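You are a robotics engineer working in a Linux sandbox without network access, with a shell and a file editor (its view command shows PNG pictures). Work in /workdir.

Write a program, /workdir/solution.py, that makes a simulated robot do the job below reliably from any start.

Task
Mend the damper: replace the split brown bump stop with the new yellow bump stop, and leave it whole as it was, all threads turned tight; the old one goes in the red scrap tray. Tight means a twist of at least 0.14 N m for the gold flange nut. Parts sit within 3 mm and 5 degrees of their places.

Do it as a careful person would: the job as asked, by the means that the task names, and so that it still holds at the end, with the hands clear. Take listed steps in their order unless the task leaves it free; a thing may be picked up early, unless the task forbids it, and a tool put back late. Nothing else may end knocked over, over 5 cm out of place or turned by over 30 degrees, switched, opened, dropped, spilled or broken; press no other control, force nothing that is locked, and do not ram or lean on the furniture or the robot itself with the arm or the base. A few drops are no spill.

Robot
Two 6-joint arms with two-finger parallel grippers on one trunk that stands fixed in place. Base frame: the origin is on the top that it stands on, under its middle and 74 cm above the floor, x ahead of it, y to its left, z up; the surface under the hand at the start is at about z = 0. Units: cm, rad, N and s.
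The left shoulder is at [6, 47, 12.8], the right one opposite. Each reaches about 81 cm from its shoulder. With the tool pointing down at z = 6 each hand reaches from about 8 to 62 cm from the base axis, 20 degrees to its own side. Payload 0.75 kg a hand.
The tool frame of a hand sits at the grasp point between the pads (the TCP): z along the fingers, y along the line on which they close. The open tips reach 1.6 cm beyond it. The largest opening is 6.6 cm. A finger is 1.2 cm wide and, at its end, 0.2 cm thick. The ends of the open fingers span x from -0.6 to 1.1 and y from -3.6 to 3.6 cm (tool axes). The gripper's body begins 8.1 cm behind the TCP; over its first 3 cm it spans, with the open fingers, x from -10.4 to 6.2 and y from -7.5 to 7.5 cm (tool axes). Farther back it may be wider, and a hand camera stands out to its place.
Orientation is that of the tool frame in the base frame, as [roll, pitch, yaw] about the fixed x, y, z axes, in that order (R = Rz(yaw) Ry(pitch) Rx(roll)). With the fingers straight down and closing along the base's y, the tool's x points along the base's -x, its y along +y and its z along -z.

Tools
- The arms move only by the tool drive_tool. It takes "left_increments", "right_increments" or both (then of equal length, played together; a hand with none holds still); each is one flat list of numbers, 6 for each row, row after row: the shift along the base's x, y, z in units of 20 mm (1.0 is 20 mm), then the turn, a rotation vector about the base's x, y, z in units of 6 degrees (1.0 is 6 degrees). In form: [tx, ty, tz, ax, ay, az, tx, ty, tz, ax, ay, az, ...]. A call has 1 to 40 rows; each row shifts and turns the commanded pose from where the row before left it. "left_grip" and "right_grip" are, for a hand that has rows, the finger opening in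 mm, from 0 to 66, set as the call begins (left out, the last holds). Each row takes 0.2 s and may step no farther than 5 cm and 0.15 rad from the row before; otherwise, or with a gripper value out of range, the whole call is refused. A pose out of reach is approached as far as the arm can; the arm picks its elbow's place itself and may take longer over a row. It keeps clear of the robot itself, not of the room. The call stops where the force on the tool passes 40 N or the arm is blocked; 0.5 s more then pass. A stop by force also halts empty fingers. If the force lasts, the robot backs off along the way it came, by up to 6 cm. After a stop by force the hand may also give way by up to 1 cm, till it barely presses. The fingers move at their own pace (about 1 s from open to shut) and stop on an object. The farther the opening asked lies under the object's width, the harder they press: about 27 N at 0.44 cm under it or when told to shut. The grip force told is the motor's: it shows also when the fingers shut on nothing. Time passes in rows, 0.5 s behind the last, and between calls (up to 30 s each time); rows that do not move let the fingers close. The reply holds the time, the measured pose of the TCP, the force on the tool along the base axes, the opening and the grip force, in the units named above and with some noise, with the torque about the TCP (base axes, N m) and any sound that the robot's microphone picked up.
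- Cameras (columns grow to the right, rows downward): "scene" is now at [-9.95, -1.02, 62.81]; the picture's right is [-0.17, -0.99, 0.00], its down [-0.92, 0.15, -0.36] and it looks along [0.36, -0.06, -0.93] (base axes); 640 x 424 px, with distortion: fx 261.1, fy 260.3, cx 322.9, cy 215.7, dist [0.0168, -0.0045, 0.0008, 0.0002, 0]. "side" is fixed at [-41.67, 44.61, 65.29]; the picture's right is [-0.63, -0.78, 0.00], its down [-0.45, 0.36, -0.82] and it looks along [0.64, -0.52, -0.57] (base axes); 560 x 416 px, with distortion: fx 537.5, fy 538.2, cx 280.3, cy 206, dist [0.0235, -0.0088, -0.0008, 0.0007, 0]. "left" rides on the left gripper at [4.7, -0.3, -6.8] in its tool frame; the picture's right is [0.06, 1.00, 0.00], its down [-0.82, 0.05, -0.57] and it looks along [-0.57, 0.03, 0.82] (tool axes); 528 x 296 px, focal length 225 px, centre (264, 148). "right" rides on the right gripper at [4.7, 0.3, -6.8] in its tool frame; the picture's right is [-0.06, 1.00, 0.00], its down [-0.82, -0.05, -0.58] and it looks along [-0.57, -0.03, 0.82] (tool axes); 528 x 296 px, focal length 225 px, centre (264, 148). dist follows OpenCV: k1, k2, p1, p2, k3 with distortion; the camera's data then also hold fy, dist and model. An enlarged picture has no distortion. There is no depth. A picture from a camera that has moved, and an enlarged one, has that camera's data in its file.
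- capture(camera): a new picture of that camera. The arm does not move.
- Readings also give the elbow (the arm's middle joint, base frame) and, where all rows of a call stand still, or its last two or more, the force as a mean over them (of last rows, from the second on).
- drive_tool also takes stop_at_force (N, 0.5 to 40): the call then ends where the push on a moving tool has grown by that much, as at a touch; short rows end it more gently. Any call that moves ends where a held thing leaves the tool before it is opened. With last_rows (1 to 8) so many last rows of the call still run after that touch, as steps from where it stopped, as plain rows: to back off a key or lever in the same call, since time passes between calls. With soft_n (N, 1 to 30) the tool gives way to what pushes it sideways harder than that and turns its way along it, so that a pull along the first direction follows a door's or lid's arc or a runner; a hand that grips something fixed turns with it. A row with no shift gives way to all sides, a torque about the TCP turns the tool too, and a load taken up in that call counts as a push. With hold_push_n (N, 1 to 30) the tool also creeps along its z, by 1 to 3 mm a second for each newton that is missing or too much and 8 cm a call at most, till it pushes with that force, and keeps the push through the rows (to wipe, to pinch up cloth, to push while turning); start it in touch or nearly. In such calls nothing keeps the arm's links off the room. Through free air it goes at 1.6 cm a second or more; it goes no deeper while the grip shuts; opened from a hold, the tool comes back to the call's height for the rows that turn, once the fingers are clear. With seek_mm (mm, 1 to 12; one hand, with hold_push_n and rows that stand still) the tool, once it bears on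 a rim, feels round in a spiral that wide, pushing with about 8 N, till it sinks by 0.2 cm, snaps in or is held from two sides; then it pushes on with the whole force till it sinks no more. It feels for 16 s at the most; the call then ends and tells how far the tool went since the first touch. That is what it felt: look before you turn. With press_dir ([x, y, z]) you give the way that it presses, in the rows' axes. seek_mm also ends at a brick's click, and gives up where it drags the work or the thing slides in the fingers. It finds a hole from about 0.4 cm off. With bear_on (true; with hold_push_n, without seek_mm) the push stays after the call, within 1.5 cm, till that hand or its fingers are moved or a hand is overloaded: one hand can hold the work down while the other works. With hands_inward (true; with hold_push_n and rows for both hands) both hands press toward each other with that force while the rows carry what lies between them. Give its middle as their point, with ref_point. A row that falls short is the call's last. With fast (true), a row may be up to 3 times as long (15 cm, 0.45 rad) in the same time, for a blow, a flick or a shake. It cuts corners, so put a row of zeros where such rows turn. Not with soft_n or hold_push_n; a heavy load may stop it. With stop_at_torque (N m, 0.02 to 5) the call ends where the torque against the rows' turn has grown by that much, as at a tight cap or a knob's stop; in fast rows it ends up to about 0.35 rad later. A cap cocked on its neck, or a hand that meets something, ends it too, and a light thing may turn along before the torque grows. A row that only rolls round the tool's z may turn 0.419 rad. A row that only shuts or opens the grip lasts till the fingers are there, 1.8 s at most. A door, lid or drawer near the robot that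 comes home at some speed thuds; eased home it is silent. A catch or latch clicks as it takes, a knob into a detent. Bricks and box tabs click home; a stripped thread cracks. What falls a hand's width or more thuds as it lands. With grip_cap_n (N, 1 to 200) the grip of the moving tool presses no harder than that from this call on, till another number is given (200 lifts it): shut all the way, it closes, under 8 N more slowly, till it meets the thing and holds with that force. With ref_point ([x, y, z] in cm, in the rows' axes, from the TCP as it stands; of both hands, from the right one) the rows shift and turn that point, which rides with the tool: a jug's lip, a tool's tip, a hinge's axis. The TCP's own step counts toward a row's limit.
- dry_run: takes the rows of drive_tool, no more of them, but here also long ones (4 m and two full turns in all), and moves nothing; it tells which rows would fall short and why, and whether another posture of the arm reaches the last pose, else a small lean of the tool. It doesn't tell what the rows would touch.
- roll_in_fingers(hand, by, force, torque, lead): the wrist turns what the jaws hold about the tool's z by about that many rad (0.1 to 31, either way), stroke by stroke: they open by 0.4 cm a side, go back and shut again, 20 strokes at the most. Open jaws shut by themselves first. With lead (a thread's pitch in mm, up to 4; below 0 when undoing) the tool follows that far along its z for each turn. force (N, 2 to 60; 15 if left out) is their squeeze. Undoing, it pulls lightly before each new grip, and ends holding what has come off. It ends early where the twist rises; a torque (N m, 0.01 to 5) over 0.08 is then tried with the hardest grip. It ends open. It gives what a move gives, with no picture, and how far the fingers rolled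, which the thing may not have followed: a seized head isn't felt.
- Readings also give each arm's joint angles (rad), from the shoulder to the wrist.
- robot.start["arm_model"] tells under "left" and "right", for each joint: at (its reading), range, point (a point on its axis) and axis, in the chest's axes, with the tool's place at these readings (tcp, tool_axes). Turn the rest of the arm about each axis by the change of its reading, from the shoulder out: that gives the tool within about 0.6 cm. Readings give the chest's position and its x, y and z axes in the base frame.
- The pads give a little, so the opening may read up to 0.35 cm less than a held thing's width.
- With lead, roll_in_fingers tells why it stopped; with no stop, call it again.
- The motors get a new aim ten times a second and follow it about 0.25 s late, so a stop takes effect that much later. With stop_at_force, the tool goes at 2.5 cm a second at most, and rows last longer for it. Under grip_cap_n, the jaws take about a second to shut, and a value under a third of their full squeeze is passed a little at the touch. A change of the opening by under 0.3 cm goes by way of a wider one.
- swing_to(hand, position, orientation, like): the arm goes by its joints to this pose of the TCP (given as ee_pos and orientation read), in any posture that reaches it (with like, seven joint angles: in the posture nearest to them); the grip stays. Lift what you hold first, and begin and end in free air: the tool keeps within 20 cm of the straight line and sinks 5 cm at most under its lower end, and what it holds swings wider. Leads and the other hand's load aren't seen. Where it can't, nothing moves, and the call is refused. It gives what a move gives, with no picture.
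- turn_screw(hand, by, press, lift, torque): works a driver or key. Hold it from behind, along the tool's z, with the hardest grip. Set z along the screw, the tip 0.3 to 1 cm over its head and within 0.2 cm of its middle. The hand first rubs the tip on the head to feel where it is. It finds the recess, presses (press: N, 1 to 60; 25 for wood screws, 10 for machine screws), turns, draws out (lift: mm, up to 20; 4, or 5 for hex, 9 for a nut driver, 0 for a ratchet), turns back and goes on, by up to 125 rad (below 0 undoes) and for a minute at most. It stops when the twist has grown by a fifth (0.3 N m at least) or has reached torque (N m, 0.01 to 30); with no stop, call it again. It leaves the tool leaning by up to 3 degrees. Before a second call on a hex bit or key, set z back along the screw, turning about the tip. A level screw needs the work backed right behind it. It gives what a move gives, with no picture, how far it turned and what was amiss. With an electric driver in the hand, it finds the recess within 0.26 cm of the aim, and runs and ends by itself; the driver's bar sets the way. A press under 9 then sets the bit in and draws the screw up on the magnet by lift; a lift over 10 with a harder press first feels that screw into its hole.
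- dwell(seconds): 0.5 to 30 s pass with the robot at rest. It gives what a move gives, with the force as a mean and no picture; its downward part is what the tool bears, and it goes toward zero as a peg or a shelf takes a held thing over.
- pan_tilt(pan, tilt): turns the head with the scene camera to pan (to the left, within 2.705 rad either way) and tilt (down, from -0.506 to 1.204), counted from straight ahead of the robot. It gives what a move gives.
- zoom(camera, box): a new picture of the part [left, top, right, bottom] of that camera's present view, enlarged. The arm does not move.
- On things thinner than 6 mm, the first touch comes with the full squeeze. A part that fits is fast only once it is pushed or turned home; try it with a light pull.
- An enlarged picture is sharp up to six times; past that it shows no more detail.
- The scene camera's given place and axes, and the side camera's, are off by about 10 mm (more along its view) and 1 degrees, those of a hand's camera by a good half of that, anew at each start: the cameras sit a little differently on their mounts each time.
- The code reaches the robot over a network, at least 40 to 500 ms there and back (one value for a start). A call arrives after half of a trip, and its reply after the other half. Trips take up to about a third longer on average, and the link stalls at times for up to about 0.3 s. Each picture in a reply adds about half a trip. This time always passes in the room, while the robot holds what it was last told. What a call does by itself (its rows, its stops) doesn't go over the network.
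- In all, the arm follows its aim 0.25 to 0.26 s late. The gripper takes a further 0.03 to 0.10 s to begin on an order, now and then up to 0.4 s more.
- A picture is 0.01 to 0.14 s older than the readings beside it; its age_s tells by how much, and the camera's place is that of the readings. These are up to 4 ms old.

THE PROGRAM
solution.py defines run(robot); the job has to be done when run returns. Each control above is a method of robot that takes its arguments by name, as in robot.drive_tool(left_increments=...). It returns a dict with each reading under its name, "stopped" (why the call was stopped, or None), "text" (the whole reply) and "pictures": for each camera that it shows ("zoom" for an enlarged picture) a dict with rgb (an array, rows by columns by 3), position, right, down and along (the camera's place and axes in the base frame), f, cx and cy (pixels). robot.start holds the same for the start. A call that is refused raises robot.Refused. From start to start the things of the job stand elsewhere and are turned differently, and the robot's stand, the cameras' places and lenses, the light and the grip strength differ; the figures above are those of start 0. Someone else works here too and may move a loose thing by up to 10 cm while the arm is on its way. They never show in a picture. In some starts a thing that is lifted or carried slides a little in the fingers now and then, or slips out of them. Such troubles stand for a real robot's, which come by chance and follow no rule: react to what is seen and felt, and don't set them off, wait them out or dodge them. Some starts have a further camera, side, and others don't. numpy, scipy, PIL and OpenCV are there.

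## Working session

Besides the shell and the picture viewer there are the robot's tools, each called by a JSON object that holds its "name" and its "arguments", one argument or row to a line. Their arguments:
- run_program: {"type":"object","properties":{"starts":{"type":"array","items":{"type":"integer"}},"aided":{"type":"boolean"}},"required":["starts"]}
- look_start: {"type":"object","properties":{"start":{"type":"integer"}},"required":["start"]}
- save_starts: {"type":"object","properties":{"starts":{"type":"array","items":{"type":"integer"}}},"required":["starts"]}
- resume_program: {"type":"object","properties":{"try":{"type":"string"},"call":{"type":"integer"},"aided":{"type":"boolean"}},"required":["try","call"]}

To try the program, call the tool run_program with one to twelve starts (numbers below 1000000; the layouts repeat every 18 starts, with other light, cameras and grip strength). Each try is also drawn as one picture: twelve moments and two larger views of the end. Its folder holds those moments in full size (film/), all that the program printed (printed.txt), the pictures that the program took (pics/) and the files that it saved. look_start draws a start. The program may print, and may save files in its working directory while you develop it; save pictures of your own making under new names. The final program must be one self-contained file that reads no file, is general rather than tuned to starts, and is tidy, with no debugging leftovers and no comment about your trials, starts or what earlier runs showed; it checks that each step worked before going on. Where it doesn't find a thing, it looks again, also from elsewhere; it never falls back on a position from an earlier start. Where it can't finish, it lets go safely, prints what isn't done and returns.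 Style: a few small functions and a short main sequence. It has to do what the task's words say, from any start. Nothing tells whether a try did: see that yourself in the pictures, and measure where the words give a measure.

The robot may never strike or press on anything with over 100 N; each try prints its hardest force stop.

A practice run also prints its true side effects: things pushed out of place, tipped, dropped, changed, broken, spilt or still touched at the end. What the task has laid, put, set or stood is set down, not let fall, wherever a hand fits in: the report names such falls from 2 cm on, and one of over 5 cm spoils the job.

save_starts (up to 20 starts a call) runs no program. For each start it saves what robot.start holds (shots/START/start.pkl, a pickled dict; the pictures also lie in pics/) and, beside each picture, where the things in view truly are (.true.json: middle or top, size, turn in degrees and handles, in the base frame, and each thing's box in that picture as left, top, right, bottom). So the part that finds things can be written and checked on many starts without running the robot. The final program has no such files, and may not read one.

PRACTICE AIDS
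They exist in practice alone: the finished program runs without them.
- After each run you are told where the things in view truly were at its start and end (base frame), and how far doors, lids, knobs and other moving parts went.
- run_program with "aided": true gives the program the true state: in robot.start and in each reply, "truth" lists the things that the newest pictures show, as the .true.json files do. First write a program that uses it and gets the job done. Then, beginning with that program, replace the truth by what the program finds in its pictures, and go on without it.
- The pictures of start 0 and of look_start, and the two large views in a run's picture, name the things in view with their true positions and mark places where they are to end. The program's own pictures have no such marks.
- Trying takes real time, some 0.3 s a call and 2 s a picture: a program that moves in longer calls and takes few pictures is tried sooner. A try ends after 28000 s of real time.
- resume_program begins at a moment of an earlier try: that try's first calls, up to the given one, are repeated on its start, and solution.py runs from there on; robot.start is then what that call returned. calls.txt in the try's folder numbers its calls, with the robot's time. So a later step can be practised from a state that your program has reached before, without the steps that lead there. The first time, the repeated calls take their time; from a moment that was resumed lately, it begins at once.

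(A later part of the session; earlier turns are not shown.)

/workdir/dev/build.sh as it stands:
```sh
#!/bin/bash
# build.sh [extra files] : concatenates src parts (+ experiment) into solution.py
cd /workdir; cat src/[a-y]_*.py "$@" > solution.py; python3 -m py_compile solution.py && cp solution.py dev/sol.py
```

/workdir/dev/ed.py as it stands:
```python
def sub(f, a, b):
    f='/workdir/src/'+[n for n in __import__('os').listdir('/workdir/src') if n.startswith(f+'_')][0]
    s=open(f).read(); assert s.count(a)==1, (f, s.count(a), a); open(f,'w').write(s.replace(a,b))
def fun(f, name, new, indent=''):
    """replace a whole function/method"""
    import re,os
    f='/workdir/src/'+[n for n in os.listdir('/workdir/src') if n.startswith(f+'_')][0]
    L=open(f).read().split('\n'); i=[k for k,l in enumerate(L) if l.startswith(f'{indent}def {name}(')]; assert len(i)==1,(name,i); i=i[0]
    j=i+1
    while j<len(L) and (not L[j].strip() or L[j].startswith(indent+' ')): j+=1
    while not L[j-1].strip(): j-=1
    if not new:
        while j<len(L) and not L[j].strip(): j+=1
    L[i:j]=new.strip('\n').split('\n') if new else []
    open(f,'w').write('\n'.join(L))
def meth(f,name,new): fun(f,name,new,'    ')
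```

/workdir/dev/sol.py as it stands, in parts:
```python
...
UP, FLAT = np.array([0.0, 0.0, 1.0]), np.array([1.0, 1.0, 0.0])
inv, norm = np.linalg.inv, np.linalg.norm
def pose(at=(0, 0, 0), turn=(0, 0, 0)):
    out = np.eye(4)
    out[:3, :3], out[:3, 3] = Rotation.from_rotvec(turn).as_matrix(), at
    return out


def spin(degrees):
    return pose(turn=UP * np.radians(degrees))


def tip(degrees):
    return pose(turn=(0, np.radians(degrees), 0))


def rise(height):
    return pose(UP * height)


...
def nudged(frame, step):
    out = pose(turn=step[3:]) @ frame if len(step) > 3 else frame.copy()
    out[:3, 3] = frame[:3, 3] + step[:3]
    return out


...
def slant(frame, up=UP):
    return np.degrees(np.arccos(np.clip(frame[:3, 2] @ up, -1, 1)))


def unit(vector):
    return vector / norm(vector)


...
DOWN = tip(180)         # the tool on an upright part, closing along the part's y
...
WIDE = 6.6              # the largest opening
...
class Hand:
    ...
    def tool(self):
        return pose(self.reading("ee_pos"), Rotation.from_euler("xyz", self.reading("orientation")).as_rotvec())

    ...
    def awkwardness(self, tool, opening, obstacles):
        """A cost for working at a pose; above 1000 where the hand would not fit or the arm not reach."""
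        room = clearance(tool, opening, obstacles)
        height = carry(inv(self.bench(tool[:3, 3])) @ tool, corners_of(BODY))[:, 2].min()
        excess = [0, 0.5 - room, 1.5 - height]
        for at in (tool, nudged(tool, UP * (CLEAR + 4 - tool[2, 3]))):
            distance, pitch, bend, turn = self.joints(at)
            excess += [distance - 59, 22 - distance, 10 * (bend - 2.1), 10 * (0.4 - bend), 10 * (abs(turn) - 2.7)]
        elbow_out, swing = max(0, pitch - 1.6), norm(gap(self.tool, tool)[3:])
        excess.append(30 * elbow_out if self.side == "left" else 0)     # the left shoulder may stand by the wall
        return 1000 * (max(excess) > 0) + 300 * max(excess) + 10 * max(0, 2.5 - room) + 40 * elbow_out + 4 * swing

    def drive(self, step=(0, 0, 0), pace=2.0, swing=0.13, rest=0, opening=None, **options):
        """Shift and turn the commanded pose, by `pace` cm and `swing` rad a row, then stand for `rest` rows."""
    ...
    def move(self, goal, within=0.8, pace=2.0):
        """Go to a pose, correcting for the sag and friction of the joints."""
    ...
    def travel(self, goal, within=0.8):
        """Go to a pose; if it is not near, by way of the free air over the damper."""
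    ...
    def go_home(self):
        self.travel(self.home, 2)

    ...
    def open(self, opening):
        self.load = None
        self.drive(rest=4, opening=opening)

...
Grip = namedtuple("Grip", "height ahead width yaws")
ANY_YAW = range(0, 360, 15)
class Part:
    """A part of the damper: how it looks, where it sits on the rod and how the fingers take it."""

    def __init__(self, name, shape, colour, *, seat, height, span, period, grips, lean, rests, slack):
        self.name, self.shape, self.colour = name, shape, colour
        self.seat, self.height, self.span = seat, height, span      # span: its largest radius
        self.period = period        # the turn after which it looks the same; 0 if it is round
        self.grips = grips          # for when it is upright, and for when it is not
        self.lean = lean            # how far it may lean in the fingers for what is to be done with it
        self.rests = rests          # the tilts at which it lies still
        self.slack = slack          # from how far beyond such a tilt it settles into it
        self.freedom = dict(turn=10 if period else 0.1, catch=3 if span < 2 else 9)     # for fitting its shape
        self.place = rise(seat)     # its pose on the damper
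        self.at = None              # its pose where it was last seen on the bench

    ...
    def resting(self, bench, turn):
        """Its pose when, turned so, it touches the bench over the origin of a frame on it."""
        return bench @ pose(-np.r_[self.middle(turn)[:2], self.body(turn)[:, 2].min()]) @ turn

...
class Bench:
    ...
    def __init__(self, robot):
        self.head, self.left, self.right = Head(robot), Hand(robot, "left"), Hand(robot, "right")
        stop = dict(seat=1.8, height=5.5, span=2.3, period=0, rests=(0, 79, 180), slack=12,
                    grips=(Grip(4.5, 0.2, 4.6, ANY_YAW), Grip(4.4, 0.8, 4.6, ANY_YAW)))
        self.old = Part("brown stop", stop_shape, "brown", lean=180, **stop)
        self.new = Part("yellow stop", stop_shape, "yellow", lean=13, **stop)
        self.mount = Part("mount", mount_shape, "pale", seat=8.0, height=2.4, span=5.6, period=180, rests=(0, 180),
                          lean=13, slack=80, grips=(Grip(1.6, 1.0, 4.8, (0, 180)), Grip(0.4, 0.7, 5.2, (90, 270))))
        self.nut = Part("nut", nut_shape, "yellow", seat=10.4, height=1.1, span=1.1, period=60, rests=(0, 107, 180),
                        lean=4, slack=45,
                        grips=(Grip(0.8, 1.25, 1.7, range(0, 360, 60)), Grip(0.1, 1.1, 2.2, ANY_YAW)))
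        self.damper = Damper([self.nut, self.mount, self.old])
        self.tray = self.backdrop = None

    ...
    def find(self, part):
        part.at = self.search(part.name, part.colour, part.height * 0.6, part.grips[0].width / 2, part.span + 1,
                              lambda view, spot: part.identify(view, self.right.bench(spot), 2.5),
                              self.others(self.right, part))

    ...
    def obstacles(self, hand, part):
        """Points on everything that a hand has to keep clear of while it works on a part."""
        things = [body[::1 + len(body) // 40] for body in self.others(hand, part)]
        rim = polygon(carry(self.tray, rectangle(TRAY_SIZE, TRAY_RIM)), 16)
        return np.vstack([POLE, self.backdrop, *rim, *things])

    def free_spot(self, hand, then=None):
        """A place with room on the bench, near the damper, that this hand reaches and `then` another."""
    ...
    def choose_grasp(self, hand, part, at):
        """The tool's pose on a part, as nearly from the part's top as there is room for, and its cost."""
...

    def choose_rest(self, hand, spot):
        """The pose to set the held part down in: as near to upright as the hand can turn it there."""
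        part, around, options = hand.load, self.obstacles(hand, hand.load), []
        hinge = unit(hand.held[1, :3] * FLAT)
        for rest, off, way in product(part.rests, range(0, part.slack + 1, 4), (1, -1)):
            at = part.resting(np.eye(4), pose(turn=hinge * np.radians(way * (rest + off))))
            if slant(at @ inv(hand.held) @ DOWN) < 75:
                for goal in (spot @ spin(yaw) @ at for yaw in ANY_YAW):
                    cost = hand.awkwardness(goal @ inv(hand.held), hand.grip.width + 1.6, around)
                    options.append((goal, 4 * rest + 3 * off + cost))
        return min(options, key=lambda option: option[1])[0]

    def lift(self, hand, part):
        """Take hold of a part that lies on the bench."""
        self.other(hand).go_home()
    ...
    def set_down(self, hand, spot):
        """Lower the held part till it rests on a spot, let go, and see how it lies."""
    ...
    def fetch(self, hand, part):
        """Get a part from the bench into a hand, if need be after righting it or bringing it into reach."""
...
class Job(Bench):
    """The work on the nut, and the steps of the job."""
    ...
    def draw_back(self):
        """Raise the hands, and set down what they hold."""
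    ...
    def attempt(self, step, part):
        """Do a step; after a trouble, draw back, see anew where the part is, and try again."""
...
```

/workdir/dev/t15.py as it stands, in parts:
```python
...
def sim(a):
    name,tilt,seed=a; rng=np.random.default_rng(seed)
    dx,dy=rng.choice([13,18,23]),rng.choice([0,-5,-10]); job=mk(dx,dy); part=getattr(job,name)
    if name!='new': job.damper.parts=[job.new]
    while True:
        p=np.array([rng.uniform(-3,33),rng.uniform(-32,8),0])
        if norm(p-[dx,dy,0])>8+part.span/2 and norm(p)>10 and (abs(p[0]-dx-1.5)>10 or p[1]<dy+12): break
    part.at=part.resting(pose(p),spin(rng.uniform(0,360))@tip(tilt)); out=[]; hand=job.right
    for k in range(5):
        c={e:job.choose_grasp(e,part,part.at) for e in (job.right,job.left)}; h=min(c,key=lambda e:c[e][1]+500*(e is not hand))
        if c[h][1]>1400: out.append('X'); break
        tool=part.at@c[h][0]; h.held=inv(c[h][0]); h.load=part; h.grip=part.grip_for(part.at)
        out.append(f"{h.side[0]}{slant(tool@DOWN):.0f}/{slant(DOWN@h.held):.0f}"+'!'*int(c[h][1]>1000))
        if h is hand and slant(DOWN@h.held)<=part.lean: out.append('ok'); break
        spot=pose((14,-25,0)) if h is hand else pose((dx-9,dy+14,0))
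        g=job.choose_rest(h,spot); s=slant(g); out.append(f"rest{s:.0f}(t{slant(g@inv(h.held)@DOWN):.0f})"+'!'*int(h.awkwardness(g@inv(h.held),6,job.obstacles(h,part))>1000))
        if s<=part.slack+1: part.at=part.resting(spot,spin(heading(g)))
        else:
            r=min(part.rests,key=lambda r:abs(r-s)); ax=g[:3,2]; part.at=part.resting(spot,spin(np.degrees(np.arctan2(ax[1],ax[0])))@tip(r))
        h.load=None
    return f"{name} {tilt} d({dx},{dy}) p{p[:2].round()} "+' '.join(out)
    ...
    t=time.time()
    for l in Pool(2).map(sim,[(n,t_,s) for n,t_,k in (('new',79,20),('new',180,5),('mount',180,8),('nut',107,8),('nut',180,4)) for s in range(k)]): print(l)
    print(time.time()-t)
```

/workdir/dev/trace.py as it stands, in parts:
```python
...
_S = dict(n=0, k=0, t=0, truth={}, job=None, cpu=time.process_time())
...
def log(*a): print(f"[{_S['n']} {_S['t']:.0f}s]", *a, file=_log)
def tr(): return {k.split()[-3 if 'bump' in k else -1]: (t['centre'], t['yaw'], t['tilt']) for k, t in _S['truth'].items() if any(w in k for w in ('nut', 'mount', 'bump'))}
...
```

```bash
cd /workdir && cat > /tmp/e1.py <<'EOF'
import sys; sys.path.insert(0,'dev')
from ed import *
sub('f','period, grips, lean, rests, slack):','period, grips, lean, rests):')
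sub('f','''        self.rests = rests          # the tilts at which it lies still
        self.slack = slack          # from how far beyond such a tilt it settles into it
''','''        self.rests = rests          # the tilts at which it lies still, and from how far beyond it settles into each
''')
sub('g','rests=(0, 79, 180), slack=12,','rests={0: 12, 79: 40, 180: 20},')
sub('g','''        self.mount = Part("mount", mount_shape, "pale", seat=8.0, height=2.4, span=5.6, period=180, rests=(0, 180),
                          lean=13, slack=80, grips=(Grip(1.6, 1.0, 4.8, (0, 180)), Grip(0.4, 0.7, 5.2, (90, 270))))
        self.nut = Part("nut", nut_shape, "yellow", seat=10.4, height=1.1, span=1.1, period=60, rests=(0, 107, 180),
                        lean=4, slack=45,
''','''        self.mount = Part("mount", mount_shape, "pale", seat=8.0, height=2.4, span=5.6, period=180,
                          lean=13, rests={0: 84, 180: 40},
                          grips=(Grip(1.6, 1.0, 4.8, (0, 180)), Grip(0.4, 0.7, 5.2, (90, 270))))
        self.nut = Part("nut", nut_shape, "yellow", seat=10.4, height=1.1, span=1.1, period=60,
                        lean=4, rests={0: 44, 107: 24, 180: 24},
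''')
sub('d','1.5 - height]','1.0 - height]')
meth('g','choose_rest','''
    def choose_rest(self, hand, spot):
        """The pose to set the held part down in: as near to upright as the hand can turn it there."""
        part, around, options = hand.load, self.obstacles(hand, hand.load), []
        hinge = unit(hand.held[1, :3] * FLAT)
        for rest, slack in part.rests.items():
            for off, way in product(range(0, slack + 1, 4), (1, -1)):
                at = part.resting(np.eye(4), pose(turn=hinge * np.radians(way * (rest + off))))
                if slant(at @ inv(hand.held) @ DOWN) < 75:
                    for goal in (spot @ spin(yaw) @ at for yaw in ANY_YAW):
                        cost = hand.awkwardness(goal @ inv(hand.held), hand.grip.width + 1.6, around)
                        options.append((goal, 4 * rest + 3 * off + cost))
        return min(options, key=lambda option: option[1])[0]
''')
EOF
python3 /tmp/e1.py && dev/build.sh && sed -i 's/if s<=part.slack+1:/if s<=part.rests[0]+1:/; s/r=min(part.rests,key=lambda r:abs(r-s))/r=[r for r,k in part.rests.items() if s<=r+k+1][0]/' dev/t15.py && OMP_NUM_THREADS=1 python3 dev/t15.py
```

```text
new 79 d(23,-5) p[  7. -30.] r44/35 rest0(t35) r0/0 ok
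new 79 d(18,-5) p[ 31. -26.] r44/35 rest0(t35) r0/0 ok
new 79 d(23,0) p[ 23. -24.] r19/60 rest0(t60) r0/0 ok
new 79 d(23,0) p[ 18. -28.] r49/30 rest0(t30) r0/0 ok
new 79 d(23,-10) p[11.  0.] r9/70 rest8(t62) r0/0 ok
new 79 d(23,-10) p[  7. -30.] r44/35 rest0(t35) r0/0 ok
new 79 d(18,-5) p[  9. -17.] r14/65 rest12(t53) r0/0 ok
new 79 d(23,-5) p[  5. -20.] r24/55 rest0(t55) r0/0 ok
new 79 d(23,0) p[ 33. -19.] r46/35 rest0(t35) r0/0 ok
new 79 d(18,-10) p[ 7. -8.] r24/55 rest4(t51) r0/0 ok
new 79 d(23,-10) p[  2. -11.] r16/95 rest79(t16) r9/70 rest79(t9) r29/50 rest0(t50) r0/0 ok
new 79 d(13,0) p[ -2. -26.] r4/75 rest79(t4) r34/45 rest0(t45) r0/0 ok
new 79 d(18,0) p[ 31. -24.] r11/90 rest79(t11) r19/60 rest8(t52) r0/0 ok
new 79 d(23,-10) p[28.  0.] r6/85 rest79(t6) r34/45 rest0(t45) r0/0 ok
new 79 d(13,-10) p[28. -6.] r24/55 rest4(t51) r0/0 ok
new 79 d(23,-10) p[  9. -14.] r14/65 rest12(t53) r0/0 ok
new 79 d(18,-5) p[ 13. -28.] r29/50 rest0(t50) r0/0 ok
new 79 d(23,-10) p[  3. -10.] r16/95 rest79(t16) r9/70 rest79(t9) r29/50 rest0(t50) r0/0 ok
new 79 d(23,-5) p[ 23. -21.] r9/70 rest8(t62) r0/0 ok
new 79 d(18,-5) p[ 30. -21.] r16/95 rest79(t16) r14/65 rest4(t61) r0/0 ok
new 180 d(23,-5) p[  7. -30.] r40/140 rest91(t49) r44/35 rest0(t35) r0/0 ok
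new 180 d(18,-5) p[ 31. -26.] r40/140 rest95(t45) r49/30 rest0(t30) r0/0 ok
new 180 d(23,0) p[ 23. -24.] r40/140 rest91(t49) r44/35 rest0(t35) r0/0 ok
new 180 d(23,0) p[ 18. -28.] r40/140 rest91(t49) r44/35 rest0(t35) r0/0 ok
new 180 d(23,-10) p[11.  0.] r25/155 rest111(t44) r49/30 rest0(t30) r0/0 ok
mount 180 d(23,-5) p[  7. -30.] r30/150 rest180(t30) r25/155 rest180(t25) r25/155 rest180(t25) r25/155 rest180(t25) r25/155 rest180(t25)
mount 180 d(18,-5) p[ 31. -26.] r40/140 rest84(t56) r0/0 ok
mount 180 d(23,0) p[ 23. -24.] r45/135 rest76(t59) r0/0 ok
mount 180 d(23,0) p[ 18. -28.] r40/140 rest76(t64) r0/0 ok
mount 180 d(23,-10) p[11.  0.] r30/150 rest180(t30) r15/165 rest180(t15) r45/135 rest76(t59) r0/0 ok
mount 180 d(23,-10) p[  7. -30.] r40/140 rest76(t64) r0/0 ok
mount 180 d(18,-5) p[  9. -17.] r35/145 rest180(t35) r25/155 rest180(t25) r20/160 rest180(t20) r30/150 rest180(t30) r40/140 rest76(t64)
mount 180 d(23,-5) p[  5. -20.] r35/145 rest80(t65) r0/0 ok
nut 107 d(23,-5) p[  7. -30.] r42/65 rest28(t37) r0/0 ok
nut 107 d(18,-5) p[ 31. -26.] r42/65 rest28(t37) r0/0 ok
nut 107 d(23,0) p[ 23. -24.] r22/85 rest44(t41) r0/0 ok
nut 107 d(23,0) p[ 18. -28.] r42/65 rest28(t37) r0/0 ok
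nut 107 d(23,-10) p[11.  0.] r23/90 rest107(t17) r17/90 rest107(t17) r17/90 rest107(t17) r17/90 rest107(t17) r17/90 rest107(t17)
nut 107 d(23,-10) p[  7. -30.] r42/65 rest28(t37) r0/0 ok
nut 107 d(18,-5) p[  9. -17.] r17/90 rest107(t17) r27/80 rest40(t40) r0/0 ok
nut 107 d(23,-5) p[  5. -20.] r27/80 rest40(t40) r0/0 ok
nut 180 d(23,-5) p[  7. -30.] r40/140 rest107(t33) r42/65 rest28(t37) r0/0 ok
nut 180 d(18,-5) p[ 31. -26.] r40/140 rest107(t33) r42/65 rest28(t37) r0/0 ok
nut 180 d(23,0) p[ 23. -24.] r40/140 rest107(t33) r42/65 rest28(t37) r0/0 ok
nut 180 d(23,0) p[ 18. -28.] r40/140 rest107(t33) r42/65 rest28(t37) r0/0 ok
23.148356199264526
```

```bash
cd /workdir && cat > /tmp/e1.py <<'EOF'
import sys; sys.path.insert(0,'dev')
from ed import *
meth('g','choose_rest','''
    def choose_rest(self, hand, spot):
        """The pose to set the held part down in: as near to upright as the hand can turn it there.

        If that is not upright yet, the part is laid so that the next grasp can be the best."""
        part, around, options = hand.load, self.obstacles(hand, hand.load), []
        hinge = unit(hand.held[1, :3] * FLAT)

        def cost(goal):
            return hand.awkwardness(goal @ inv(hand.held), hand.grip.width + 1.6, around)

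        for rest, slack in part.rests.items():
            for off, way in product(range(0, slack + 1, 4), (1, -1)):
                at = part.resting(np.eye(4), pose(turn=hinge * np.radians(way * (rest + off))))
                if slant(at @ inv(hand.held) @ DOWN) < 75:
                    goals = [spot @ spin(yaw) @ at for yaw in ANY_YAW]
                    options.append((4 * rest + 3 * off + min(map(cost, goals)), rest, goals))
        _, rest, goals = min(options, key=lambda option: option[0])
        return min(goals, key=lambda goal: cost(goal) + (3 * self.choose_grasp(hand, part, goal)[1] if rest else 0))
''')
EOF
python3 /tmp/e1.py && dev/build.sh && OMP_NUM_THREADS=1 python3 dev/t15.py
```

```text
new 79 d(23,-5) p[  7. -30.] r44/35 rest0(t35) r0/0 ok
new 79 d(18,-5) p[ 31. -26.] r44/35 rest0(t35) r0/0 ok
new 79 d(23,0) p[ 23. -24.] r19/60 rest0(t60) r0/0 ok
new 79 d(23,0) p[ 18. -28.] r49/30 rest0(t30) r0/0 ok
new 79 d(23,-10) p[11.  0.] r9/70 rest8(t62) r0/0 ok
new 79 d(23,-10) p[  7. -30.] r44/35 rest0(t35) r0/0 ok
new 79 d(18,-5) p[  9. -17.] r14/65 rest12(t53) r0/0 ok
new 79 d(23,-5) p[  5. -20.] r24/55 rest0(t55) r0/0 ok
new 79 d(23,0) p[ 33. -19.] r46/35 rest0(t35) r0/0 ok
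new 79 d(18,-10) p[ 7. -8.] r24/55 rest4(t51) r0/0 ok
new 79 d(23,-10) p[  2. -11.] r16/95 rest79(t16) r49/30 rest0(t30) r0/0 ok
new 79 d(13,0) p[ -2. -26.] r4/75 rest79(t4) r49/30 rest0(t30) r0/0 ok
new 79 d(18,0) p[ 31. -24.] r11/90 rest79(t11) r49/30 rest0(t30) r0/0 ok
new 79 d(23,-10) p[28.  0.] r6/85 rest79(t6) r49/30 rest0(t30) r0/0 ok
new 79 d(13,-10) p[28. -6.] r24/55 rest4(t51) r0/0 ok
new 79 d(23,-10) p[  9. -14.] r14/65 rest12(t53) r0/0 ok
new 79 d(18,-5) p[ 13. -28.] r29/50 rest0(t50) r0/0 ok
new 79 d(23,-10) p[  3. -10.] r16/95 rest79(t16) r49/30 rest0(t30) r0/0 ok
new 79 d(23,-5) p[ 23. -21.] r9/70 rest8(t62) r0/0 ok
new 79 d(18,-5) p[ 30. -21.] r16/95 rest79(t16) r49/30 rest0(t30) r0/0 ok
new 180 d(23,-5) p[  7. -30.] r40/140 rest91(t49) r44/35 rest0(t35) r0/0 ok
new 180 d(18,-5) p[ 31. -26.] r40/140 rest95(t45) r49/30 rest0(t30) r0/0 ok
new 180 d(23,0) p[ 23. -24.] r40/140 rest91(t49) r44/35 rest0(t35) r0/0 ok
new 180 d(23,0) p[ 18. -28.] r40/140 rest91(t49) r44/35 rest0(t35) r0/0 ok
new 180 d(23,-10) p[11.  0.] r25/155 rest111(t44) r49/30 rest0(t30) r0/0 ok
mount 180 d(23,-5) p[  7. -30.] r30/150 rest180(t30) r30/150 rest180(t30) r30/150 rest180(t30) r30/150 rest180(t30) r30/150 rest180(t30)
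mount 180 d(18,-5) p[ 31. -26.] r40/140 rest84(t56) r0/0 ok
mount 180 d(23,0) p[ 23. -24.] r45/135 rest76(t59) r0/0 ok
mount 180 d(23,0) p[ 18. -28.] r40/140 rest76(t64) r0/0 ok
mount 180 d(23,-10) p[11.  0.] r30/150 rest180(t30) r20/160 rest180(t20) r15/165 rest180(t15) r15/165 rest180(t15) r15/165 rest180(t15)
mount 180 d(23,-10) p[  7. -30.] r40/140 rest76(t64) r0/0 ok
mount 180 d(18,-5) p[  9. -17.] r35/145 rest180(t35) r25/155 rest180(t25) r30/150 rest180(t30) r30/150 rest180(t30) r30/150 rest180(t30)
mount 180 d(23,-5) p[  5. -20.] r35/145 rest80(t65) r0/0 ok
nut 107 d(23,-5) p[  7. -30.] r42/65 rest28(t37) r0/0 ok
nut 107 d(18,-5) p[ 31. -26.] r42/65 rest28(t37) r0/0 ok
nut 107 d(23,0) p[ 23. -24.] r22/85 rest44(t41) r0/0 ok
nut 107 d(23,0) p[ 18. -28.] r42/65 rest28(t37) r0/0 ok
nut 107 d(23,-10) p[11.  0.] r23/90 rest107(t17) r42/65 rest28(t37) r0/0 ok
nut 107 d(23,-10) p[  7. -30.] r42/65 rest28(t37) r0/0 ok
nut 107 d(18,-5) p[  9. -17.] r17/90 rest107(t17) r42/65 rest28(t37) r0/0 ok
nut 107 d(23,-5) p[  5. -20.] r27/80 rest40(t40) r0/0 ok
nut 180 d(23,-5) p[  7. -30.] r40/140 rest107(t33) r42/65 rest28(t37) r0/0 ok
nut 180 d(18,-5) p[ 31. -26.] r40/140 rest107(t33) r42/65 rest28(t37) r0/0 ok
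nut 180 d(23,0) p[ 23. -24.] r40/140 rest107(t33) r42/65 rest28(t37) r0/0 ok
nut 180 d(23,0) p[ 18. -28.] r40/140 rest107(t33) r42/65 rest28(t37) r0/0 ok
60.96213936805725
```

```bash
cd /workdir && python3 - <<'EOF'
s=open('dev/t15.py').read()
s=s.replace("        else:\n            r=","        elif s>175: part.at=g\n        else:\n            r=")
s=s.replace("(('new',79,20),('new',180,5),('mount',180,8),('nut',107,8),('nut',180,4))","(('mount',180,12),)")
open('dev/t15.py','w').write(s)
EOF
OMP_NUM_THREADS=1 python3 dev/t15.py
```

```text
mount 180 d(23,-5) p[  7. -30.] r30/150 rest180(t30) r45/135 rest76(t59) r0/0 ok
mount 180 d(18,-5) p[ 31. -26.] r40/140 rest84(t56) r0/0 ok
mount 180 d(23,0) p[ 23. -24.] r45/135 rest76(t59) r0/0 ok
mount 180 d(23,0) p[ 18. -28.] r40/140 rest76(t64) r0/0 ok
mount 180 d(23,-10) p[11.  0.] r30/150 rest180(t30) r45/135 rest76(t59) r0/0 ok
mount 180 d(23,-10) p[  7. -30.] r40/140 rest76(t64) r0/0 ok
mount 180 d(18,-5) p[  9. -17.] r35/145 rest180(t35) r45/135 rest76(t59) r0/0 ok
mount 180 d(23,-5) p[  5. -20.] r35/145 rest80(t65) r0/0 ok
mount 180 d(23,0) p[ 33. -19.] r45/135 rest76(t59) r0/0 ok
mount 180 d(18,-10) p[ 7. -8.] X
mount 180 d(23,-10) p[  2. -11.] r45/135 rest76(t59) r0/0 ok
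mount 180 d(13,0) p[ -2. -26.] r25/155 rest180(t25) r45/135 rest76(t59) r0/0 ok
4.098662614822388
```

```bash
cd /workdir && cat > dev/e20.py <<'EOF'

# ---- experiment: put parts into odd attitudes and let the job right them
def upset(job, part, target, k, lean, pick=0):
    hand = job.right
    log('=== UPSET', part.name, target)
    def cg(hand, part, at):
        grip, around, options = part.grips[k], job.obstacles(hand, part), []
        for yaw, l in product(grip.yaws, (lean, -lean, .8 * lean, -.8 * lean)):
            grasp = spin(yaw) @ rise(grip.height) @ tip(l) @ DOWN @ rise(-grip.ahead)
            options.append((grasp, -3 * abs(l) + hand.awkwardness(at @ grasp, grip.width + 2, around)))
        return min(options, key=lambda o: o[1])
    if part.at is None: job.find(part)
    job.choose_grasp, part.grip_for = cg, lambda at: part.grips[k]
    try: job.lift(hand, part)
    finally: del job.choose_grasp, part.grip_for
    hand.travel(nudged(hand.tool, UP * 6))
    spot, around, hinge, options = job.free_spot(hand), job.obstacles(hand, part), unit(hand.held[1, :3] * FLAT), []
    for way, yaw in product((1, -1), ANY_YAW):
        goal = spot @ spin(yaw) @ part.resting(np.eye(4), pose(turn=hinge * np.radians(way * target)))
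        if slant(goal @ inv(hand.held) @ DOWN) < 80:
            options.append((hand.awkwardness(nudged(goal, UP * .6) @ inv(hand.held), 6.6, around), goal))
    options.sort(key=lambda o: o[0]); good = [o for o in options if o[0] < 1000] or options[:1]
    cost, goal = good[int(pick * (len(good) - 1))]; log('   cost', cost, len(good))
    hand.travel(nudged(goal, UP * 5) @ inv(hand.held)); hand.move(nudged(goal, UP * .8) @ inv(hand.held), .3)
    hand.open(WIDE); hand.drive(hand.tool[:3, 2] * -8); hand.go_home()
def _run(robot):
    job = Job(robot)
    def right_it(part):
        job.fetch(job.right, part); job.right.travel(nudged(job.right.tool, UP * 6)); job.set_down(job.right, job.free_spot(job.right))
    for s in [(job.look_around, job.new)] + ([(job.lay_aside, job.nut), (job.lay_aside, job.mount)] if any(c[0] != 'new' for c in CASES) else []): job.attempt(*s)
    for name, *a in CASES:
        part = getattr(job, name)
        try: upset(job, part, *a)
        except Trouble as e: log('UPSET FAILED', e); job.draw_back()
        part.at = None
        t = _S['t']; ok = job.attempt(right_it, part); log('=== RESULT', name, ok, round(_S['t'] - t), tr()); print(name, a, ok, round(_S['t'] - t))
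        if not ok: job.draw_back()
EOF
cat > /tmp/c.py <<'EOF'
CASES = [('new', 50, 0, 0, 0), ('new', 50, 0, 0, .5), ('new', 50, 0, 0, 1)]
EOF
dev/build.sh dev/trace.py dev/e20.py /tmp/c.py
```

```text
(no output)
```

{"name": "run_program", "arguments": {
  "starts": [4,7],
  "aided": true
}}

```text
start 4: the program ran to its end; ended at 732 s after 356 calls; force stops 2, the hardest at 59 N; side effects: none; picture: runs/024_start4/film.png
truly, at the start (base frame, cm): yellow bump stop middle [0.1, -13.2, 2.8], turned -63.0 degrees; top mount middle [18.0, -10.0, 9.2], turned -90.0 degrees; gold flange nut middle [18.0, -10.0, 10.9], turned -90.0 degrees; split brown bump stop middle [18.0, -10.0, 4.6], turned -90.0 degrees; scrap top [19.5, 14.0, 0.4], turned -90.0 degrees; carton of spacers middle [50.5, 42.0, 2.1], turned -83.0 degrees; leaflet middle [52.2, -6.8, 13.3], turned -91.0 degrees; carton of gaiters middle [59.0, 44.0, 1.5], turned -87.0 degrees; carton of bushes middle [59.5, 33.0, 1.8], turned -92.0 degrees
truly, at the end (base frame, cm): yellow bump stop middle [31.3, -25.4, 2.8], turned -28.0 degrees; top mount middle [18.0, -10.0, 9.2], turned -90.0 degrees; gold flange nut middle [18.0, -10.0, 10.9], turned -90.0 degrees; split brown bump stop middle [18.0, -10.0, 4.6], turned -90.0 degrees; scrap top [19.5, 14.0, 0.4], turned -90.0 degrees; red scrap tray middle [19.5, 14.0, 1.8], turned -90.0 degrees; leaflet middle [52.2, -6.8, 13.3], turned -91.0 degrees; carton of spacers middle [50.5, 42.0, 2.1], turned -83.0 degrees; carton of bushes middle [59.5, 33.0, 1.8], turned -92.0 degrees
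right_it: the yellow stop is not where it should be
right_it: the yellow stop is not where it should be
right_it: the yellow stop is not where it should be
right_it: the yellow stop is not where it should be
right_it: the yellow stop is not where it should be
right_it: the yellow stop is not where it should be
new [50, 0, 0, 0] False 192
right_it: the yellow stop is not where it should be
right_it: the yellow stop is not where it should be
right_it: the yellow stop is not where it should be
right_it: the yellow stop is not where it should be
right_it: the yellow stop is not where it should be
right_it: the yellow stop is not where it should be
new [50, 0, 0, 0.5] False 191
right_it: the yellow stop is not where it should be
right_it: the yellow stop is not where it should be
new [50, 0, 0, 1] True 188

start 7: the program ran to its end; ended at 614 s after 352 calls; force stops 0; side effects: none; picture: runs/024_start7/film.png
truly, at the start (base frame, cm): yellow bump stop middle [8.3, -9.6, 2.8], turned 75.0 degrees; top mount middle [18.0, -5.0, 9.2], turned -90.0 degrees; gold flange nut middle [18.0, -5.0, 10.9], turned -90.0 degrees; split brown bump stop middle [18.0, -5.0, 4.6], turned -90.0 degrees; scrap top [19.5, 19.0, 0.4], turned -90.0 degrees; leaflet middle [46.2, 7.5, 13.3], turned -90.0 degrees; red scrap tray middle [19.5, 19.0, 1.8], turned -90.0 degrees
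truly, at the end (base frame, cm): yellow bump stop middle [9.1, -17.0, 2.8], turned -144.0 degrees; top mount middle [18.0, -5.0, 9.2], turned -90.0 degrees; gold flange nut middle [18.0, -5.0, 10.9], turned -90.0 degrees; split brown bump stop middle [18.0, -5.0, 4.6], turned -90.0 degrees; scrap top [19.5, 19.0, 0.4], turned -90.0 degrees; red scrap tray middle [19.5, 19.0, 1.8], turned -90.0 degrees; leaflet middle [46.2, 7.5, 13.3], turned -90.0 degrees; carton of spacers middle [50.5, 47.0, 2.1], turned -83.0 degrees; carton of bushes middle [59.5, 38.0, 1.8], turned -92.0 degrees
new [50, 0, 0, 0] True 102
right_it: the yellow stop lies where no hand can get at it
right_it: the yellow stop lies where no hand can get at it
right_it: the yellow stop lies where no hand can get at it
new [50, 0, 0, 0.5] True 169
new [50, 0, 0, 1] True 197
```

```bash
cd /workdir; cut -c1-170 runs/024_start4/trace.txt | sed 's/{.*yellow/{yellow/' | sed -n 12,120p
```

```text
[18 24s]    find yellow stop [  0.13 -14.03  -0.14] h-0 s1 {yellow': ([0.1, -13.2, 2.8], -63.0, 0), 'mount': ([18.0, -10.0, 9.2], -90.0, 0), 'nut': ([18.0, -10.0, 10.9],
[18 24s] === UPSET yellow stop 50
[18 24s] > lift right yellow stop
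[23 37s]    fit9 stop_ 0.95 [  0.74 -14.29  -0.1 ] h0 s1
[23 37s]    survey right yellow stop   [  0.75 -14.3   -0.14] h0 s1 {yellow': ([0.1, -13.2, 2.8], -63.0, 0), 'mount': ([18.0, -10.0, 9.2], -90.0, 0), 'nut': ([18.0, -10.
[25 39s]    fit10 stop_ 0.97 [-0.01  0.06  0.02 -0.05 -0.15  0.  ]
[27 41s]    fit11 stop_ 0.93 [ 0.04  0.06 -0.01 -0.18 -0.21  0.01]
[29 44s]    fit12 stop_ 0.93 [ 0.03  0.04 -0.02 -0.43 -0.53  0.01]
[31 48s]    close_on yellow stop  4.37 33.5 [-0.01 -0.02 -4.63 -0.27  0.2  45.16]
[34 51s]    free_spot right [ 30.5  -26.25  -0.14]
[34 51s]    cost 4.117179615333718 12
[42 72s] > fetch right yellow stop
[44 72s]    fit13 stop_ 0.42 [ 33.98 -30.67  -5.98] h0 s3
[44 72s]    fit14 stop_ 0.90 [ 29.57 -26.09   2.47] h-81 s76
[44 72s]    fit15 stop_ 0.40 [ 33.18 -30.02  -0.3 ] h-180 s176
[44 72s]    find yellow stop [ 30.29 -26.55   1.42] h-81 s76 {yellow': ([30.7, -27.6, 2.2], -132.0, 79), 'mount': ([18.0, -10.0, 9.2], -90.0, 0), 'nut': ([18.0, -10.0, 1
[44 72s]    choose_grasp right yellow stop  [ 31.26 -31.31   3.    41.23 -32.88  94.79] 88
[44 72s]    choose_grasp left yellow stop  [ 31.02 -30.11   2.92 -37.08 -44.16 -72.22] 3645
[44 72s] > lift right yellow stop
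[45 76s]    choose_grasp right yellow stop  [ 31.26 -31.31   3.    41.23 -32.88  94.79] 87
[49 84s]    fit16 stop_ 0.33 [ 31.08 -29.87   0.22] h-0 s1
[49 84s]    fit17 stop_ 0.96 [ 29.96 -24.31   2.42] h-83 s81
[49 84s]    fit18 stop_ 0.23 [ 29.17 -23.96   6.66] h-180 s174
[49 84s] TROUBLE in survey right yellow stop   the yellow stop is not where it should be
[49 84s] TROUBLE in lift right yellow stop the yellow stop is not where it should be
[49 84s] TROUBLE in fetch right yellow stop the yellow stop is not where it should be
[49 84s] > draw_back 
[58 105s]    fit19 stop_ 0.60 [ 1.87  0.02 -1.46 -0.11 -0.36  0.01]
[58 105s]    fit20 stop_ 0.55 [ 0.57  0.45  0.38  0.25  0.02 -0.  ]
[58 105s]    fit21 stop_ 0.69 [ 0.1   0.09  0.21 -0.18  0.52 -0.01]
[58 105s]    NOT TINTED yellow
[58 105s]    fit22 stop_ 0.73 [ 0.1   0.06 -1.29 -0.18  0.53 -0.01]
[58 105s]    NOT TINTED yellow
[58 105s]    fit23 stop_ 0.46 [-0.38  0.02 -1.96  0.36 -0.25  0.01]
[58 105s]    NOT TINTED yellow
[58 105s]    fit24 stop_ 0.54 [-0.44 -0.09 -3.26  0.43 -0.05  0.  ]
[58 105s]    NOT TINTED yellow
[58 105s]    fit25 stop_ 0.40 [-0.23 -0.02 -3.32  0.3  -0.36  0.01]
[58 105s]    NOT TINTED yellow
[58 105s]    recheck right yellow stop ['nut', 'mount', 'brown stop'] {yellow': ([30.7, -27.6, 2.2], -132.0, 79), 'mount': ([18.0, -10.0, 9.2], -90.0, 0), 'nut': ([18.0,
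[58 105s] > fetch right yellow stop
[60 105s]    fit26 stop_ 0.42 [ 33.93 -30.66  -5.91] h0 s3
[60 105s]    fit27 stop_ 0.91 [ 29.61 -26.12   2.41] h-81 s76
[60 105s]    fit28 stop_ 0.38 [ 29.73 -27.96   4.32] h-180 s176
[60 105s]    find yellow stop [ 30.3  -26.56   1.41] h-81 s76 {yellow': ([30.7, -27.6, 2.2], -132.0, 79), 'mount': ([18.0, -10.0, 9.2], -90.0, 0), 'nut': ([18.0, -10.0, 
[60 105s]    choose_grasp right yellow stop  [ 31.25 -31.31   3.01  40.87 -32.78  94.68] 88
[60 105s]    choose_grasp left yellow stop  [ 31.01 -30.11   2.93 -37.33 -44.37 -72.38] 3625
[60 105s] > lift right yellow stop
[61 111s]    choose_grasp right yellow stop  [ 31.25 -31.31   3.01  40.87 -32.78  94.68] 88
[65 120s]    fit29 stop_ 0.33 [ 30.87 -28.61  -0.57] h0 s2
[65 120s]    fit30 stop_ 0.97 [ 29.97 -24.32   2.39] h-83 s81
[65 120s]    fit31 stop_ 0.25 [ 30.01 -26.4    7.35] h-180 s172
[65 120s] TROUBLE in survey right yellow stop   the yellow stop is not where it should be
[65 120s] TROUBLE in lift right yellow stop the yellow stop is not where it should be
[65 120s] TROUBLE in fetch right yellow stop the yellow stop is not where it should be
[65 120s] > draw_back 
[74 140s]    fit32 stop_ 0.58 [ 1.84  0.05 -1.41 -0.08 -0.28  0.01]
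[74 140s]    fit33 stop_ 0.56 [ 0.58  0.46  0.38  0.27 -0.04  0.  ]
[74 140s]    fit34 stop_ 0.60 [ 0.12  0.12  0.17 -0.1   0.42 -0.01]
[74 140s]    NOT TINTED yellow
[74 140s]    fit35 stop_ 0.58 [-0.25  0.07 -0.96 -0.18  2.11 -0.05]
[74 140s]    NOT TINTED yellow
[74 140s]    fit36 stop_ 0.48 [-0.39  0.04 -1.96  0.14 -0.39  0.01]
[74 140s]    NOT TINTED yellow
[74 140s]    fit37 stop_ 0.49 [-0.47 -0.08 -3.23  0.41 -0.06  0.  ]
[74 140s]    NOT TINTED yellow
[74 140s]    fit38 stop_ 0.43 [-0.81  0.01 -2.67 -0.14 -0.01  0.  ]
[74 140s]    NOT TINTED yellow
[74 140s]    recheck right yellow stop ['nut', 'mount', 'brown stop'] {yellow': ([30.7, -27.6, 2.2], -132.0, 79), 'mount': ([18.0, -10.0, 9.2], -90.0, 0), 'nut': ([18.0,
[74 140s] > fetch right yellow stop
[76 140s]    fit39 stop_ 0.40 [ 34.13 -30.77  -6.17] h0 s3
[76 140s]    fit40 stop_ 0.91 [ 29.61 -26.11   2.42] h-81 s76
[76 140s]    fit41 stop_ 0.41 [ 29.83 -27.96   4.27] h-180 s176
[76 140s]    find yellow stop [ 30.3  -26.56   1.4 ] h-81 s76 {yellow': ([30.7, -27.6, 2.2], -132.0, 79), 'mount': ([18.0, -10.0, 9.2], -90.0, 0), 'nut': ([18.0, -10.0, 
[76 140s]    choose_grasp right yellow stop  [ 31.25 -31.32   3.01  40.89 -32.76  94.71] 88
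[76 140s]    choose_grasp left yellow stop  [ 31.01 -30.12   2.93 -37.33 -44.38 -72.33] 3624
[76 140s] > lift right yellow stop
[77 147s]    choose_grasp right yellow stop  [ 31.25 -31.32   3.01  40.89 -32.76  94.71] 88
[81 156s]    fit42 stop_ 0.35 [ 30.94 -28.58  -0.59] h0 s2
[81 156s]    fit43 stop_ 0.94 [ 29.94 -24.31   2.36] h-83 s81
[81 156s]    fit44 stop_ 0.22 [ 30.44 -26.43   7.41] h-180 s172
[81 156s] TROUBLE in survey right yellow stop   the yellow stop is not where it should be
[81 156s] TROUBLE in lift right yellow stop the yellow stop is not where it should be
[81 156s] TROUBLE in fetch right yellow stop the yellow stop is not where it should be
[81 156s] > draw_back 
[90 176s]    fit45 stop_ 0.48 [ 1.47  0.12  0.7   0.14 -0.71  0.02]
[90 176s]    fit46 stop_ 0.55 [ 0.55  0.44  0.44  0.29  0.16 -0.  ]
[90 176s]    fit47 stop_ 0.71 [ 0.11  0.08  0.23 -0.18  0.54 -0.01]
[90 176s]    NOT TINTED yellow
[90 176s]    fit48 stop_ 0.71 [ 0.1   0.04 -1.26 -0.19  0.54 -0.01]
[90 176s]    NOT TINTED yellow
[90 176s]    fit49 stop_ 0.44 [-0.36 -0.01 -1.93  0.28 -0.25  0.01]
[90 176s]    NOT TINTED yellow
[90 176s]    fit50 stop_ 0.52 [-0.42 -0.13 -3.25  0.33 -0.15  0.  ]
[90 176s]    NOT TINTED yellow
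[90 176s]    fit51 stop_ 0.31 [-0.72 -0.39 -2.4   0.02  0.21 -0.01]
[90 176s]    NOT TINTED yellow
[90 176s]    recheck right yellow stop ['nut', 'mount', 'brown stop'] {yellow': ([30.7, -27.6, 2.2], -132.0, 79), 'mount': ([18.0, -10.0, 9.2], -90.0, 0), 'nut': ([18.0,
[90 176s] > fetch right yellow stop
[92 176s]    fit52 stop_ 0.38 [ 34.48 -30.97  -6.63] h0 s3
[92 176s]    fit53 stop_ 0.91 [ 29.62 -26.12   2.4 ] h-81 s76
[92 176s]    fit54 stop_ 0.35 [ 28.05 -26.48   7.62] h-180 s178
[92 176s]    find yellow stop [ 30.3  -26.56   1.4 ] h-81 s76 {yellow': ([30.7, -27.6, 2.2], -132.0, 79), 'mount': ([18.0, -10.0, 9.2], -90.0, 0), 'nut': ([18.0, -10.0, 
[92 176s]    choose_grasp right yellow stop  [ 31.25 -31.32   3.01  40.81 -32.74  94.69] 88
[92 176s]    choose_grasp left yellow stop  [ 31.01 -30.12   2.93 -37.38 -44.42 -72.37] 3620
[92 176s] > lift right yellow stop
[93 182s]    choose_grasp right yellow stop  [ 31.25 -31.32   3.01  40.81 -32.74  94.69] 88
[97 191s]    fit55 stop_ 0.34 [ 31.09 -29.91   0.24] h-0 s1
[97 191s]    fit56 stop_ 0.93 [ 29.95 -24.3    2.43] h-83 s81
```

```bash
cd /workdir && f(){ grep -v "NOT TINTED\|recheck\|   fit" $1 | sed "s/, 'mount.*//; s/{'yellow'://" | cut -c1-210; }; f runs/024_start4/trace.txt | awk '/UPSET/{n++} n==3' | head -90
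```

```text
[143 292s] UPSET FAILED the right hand was stopped in row 1 (right hand): the force on the tool passed its limit at 59 N (the readings are from after the stop); the commanded pose is now the measured one
[143 292s] > draw_back 
[149 307s] > fetch right yellow stop
[151 307s]    find yellow stop [ 30.28 -26.55   1.42] h-82 s77  ([30.7, -27.6, 2.2], -132.0, 79)
[151 307s]    choose_grasp right yellow stop  [ 31.26 -31.31   3.    41.33 -32.89  94.84] 87
[151 307s]    choose_grasp left yellow stop  [ 31.02 -30.11   2.92 -37.01 -44.11 -72.15] 3649
[151 307s] > lift right yellow stop
[152 312s]    choose_grasp right yellow stop  [ 31.26 -31.31   3.    41.33 -32.89  94.84] 87
[156 320s] TROUBLE in survey right yellow stop   the yellow stop is not where it should be
[156 320s] TROUBLE in lift right yellow stop the yellow stop is not where it should be
[156 320s] TROUBLE in fetch right yellow stop the yellow stop is not where it should be
[156 320s] > draw_back 
[166 341s] > fetch right yellow stop
[168 341s]    find yellow stop [ 30.3  -26.56   1.41] h-81 s76  ([30.7, -27.6, 2.2], -132.0, 79)
[168 341s]    choose_grasp right yellow stop  [ 31.25 -31.32   3.01  40.93 -32.82  94.67] 88
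[168 341s]    choose_grasp left yellow stop  [ 31.01 -30.12   2.93 -37.29 -44.32 -72.38] 3629
[168 341s] > lift right yellow stop
[169 347s]    choose_grasp right yellow stop  [ 31.25 -31.32   3.01  40.93 -32.82  94.67] 88
[173 356s] TROUBLE in survey right yellow stop   the yellow stop is not where it should be
[173 356s] TROUBLE in lift right yellow stop the yellow stop is not where it should be
[173 356s] TROUBLE in fetch right yellow stop the yellow stop is not where it should be
[173 356s] > draw_back 
[182 376s] > fetch right yellow stop
[184 376s]    find yellow stop [ 30.28 -26.56   1.4 ] h-81 s76  ([30.7, -27.6, 2.2], -132.0, 79)
[184 376s]    choose_grasp right yellow stop  [ 31.25 -31.31   3.01  40.99 -32.63  94.91] 88
[184 376s]    choose_grasp left yellow stop  [ 31.01 -30.11   2.93 -37.28 -44.42 -72.09] 3618
[184 376s] > lift right yellow stop
[185 383s]    choose_grasp right yellow stop  [ 31.25 -31.31   3.01  40.99 -32.63  94.91] 88
[189 392s] TROUBLE in survey right yellow stop   the yellow stop is not where it should be
[189 392s] TROUBLE in lift right yellow stop the yellow stop is not where it should be
[189 392s] TROUBLE in fetch right yellow stop the yellow stop is not where it should be
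[189 392s] > draw_back 
[198 412s] > fetch right yellow stop
[200 412s]    find yellow stop [ 30.3  -26.56   1.41] h-81 s76  ([30.7, -27.6, 2.2], -132.0, 79)
[200 412s]    choose_grasp right yellow stop  [ 31.25 -31.31   3.01  40.92 -32.76  94.73] 88
[200 412s]    choose_grasp left yellow stop  [ 31.02 -30.12   2.93 -37.3  -44.36 -72.31] 3626
[200 412s] > lift right yellow stop
[201 418s]    choose_grasp right yellow stop  [ 31.25 -31.31   3.01  40.92 -32.76  94.73] 88
[205 427s] TROUBLE in survey right yellow stop   the yellow stop is not where it should be
[205 427s] TROUBLE in lift right yellow stop the yellow stop is not where it should be
[205 427s] TROUBLE in fetch right yellow stop the yellow stop is not where it should be
[205 427s] > draw_back 
[214 447s] > fetch right yellow stop
[216 447s]    find yellow stop [ 30.3  -26.56   1.4 ] h-81 s76  ([30.7, -27.6, 2.2], -132.0, 79)
[216 447s]    choose_grasp right yellow stop  [ 31.24 -31.32   3.01  40.71 -32.74  94.63] 88
[216 447s]    choose_grasp left yellow stop  [ 31.   -30.12   2.93 -37.45 -44.47 -72.45] 3616
[216 447s] > lift right yellow stop
[217 453s]    choose_grasp right yellow stop  [ 31.24 -31.32   3.01  40.71 -32.74  94.63] 88
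[221 462s] TROUBLE in survey right yellow stop   the yellow stop is not where it should be
[221 462s] TROUBLE in lift right yellow stop the yellow stop is not where it should be
[221 462s] TROUBLE in fetch right yellow stop the yellow stop is not where it should be
[221 462s] > draw_back 
[230 482s] > fetch right yellow stop
[232 482s]    find yellow stop [ 30.3  -26.56   1.4 ] h-81 s76  ([30.7, -27.6, 2.2], -132.0, 79)
[232 482s]    choose_grasp right yellow stop  [ 31.25 -31.32   3.01  40.88 -32.76  94.71] 88
[232 482s]    choose_grasp left yellow stop  [ 31.01 -30.12   2.93 -37.33 -44.38 -72.34] 3624
[232 482s] > lift right yellow stop
[233 489s]    choose_grasp right yellow stop  [ 31.25 -31.32   3.01  40.88 -32.76  94.71] 88
[237 498s] TROUBLE in survey right yellow stop   the yellow stop is not where it should be
[237 498s] TROUBLE in lift right yellow stop the yellow stop is not where it should be
[237 498s] TROUBLE in fetch right yellow stop the yellow stop is not where it should be
[237 498s] === RESULT new False 191  ([30.7, -27.6, 2.2], -132.0, 79)
[237 498s] > draw_back 
```

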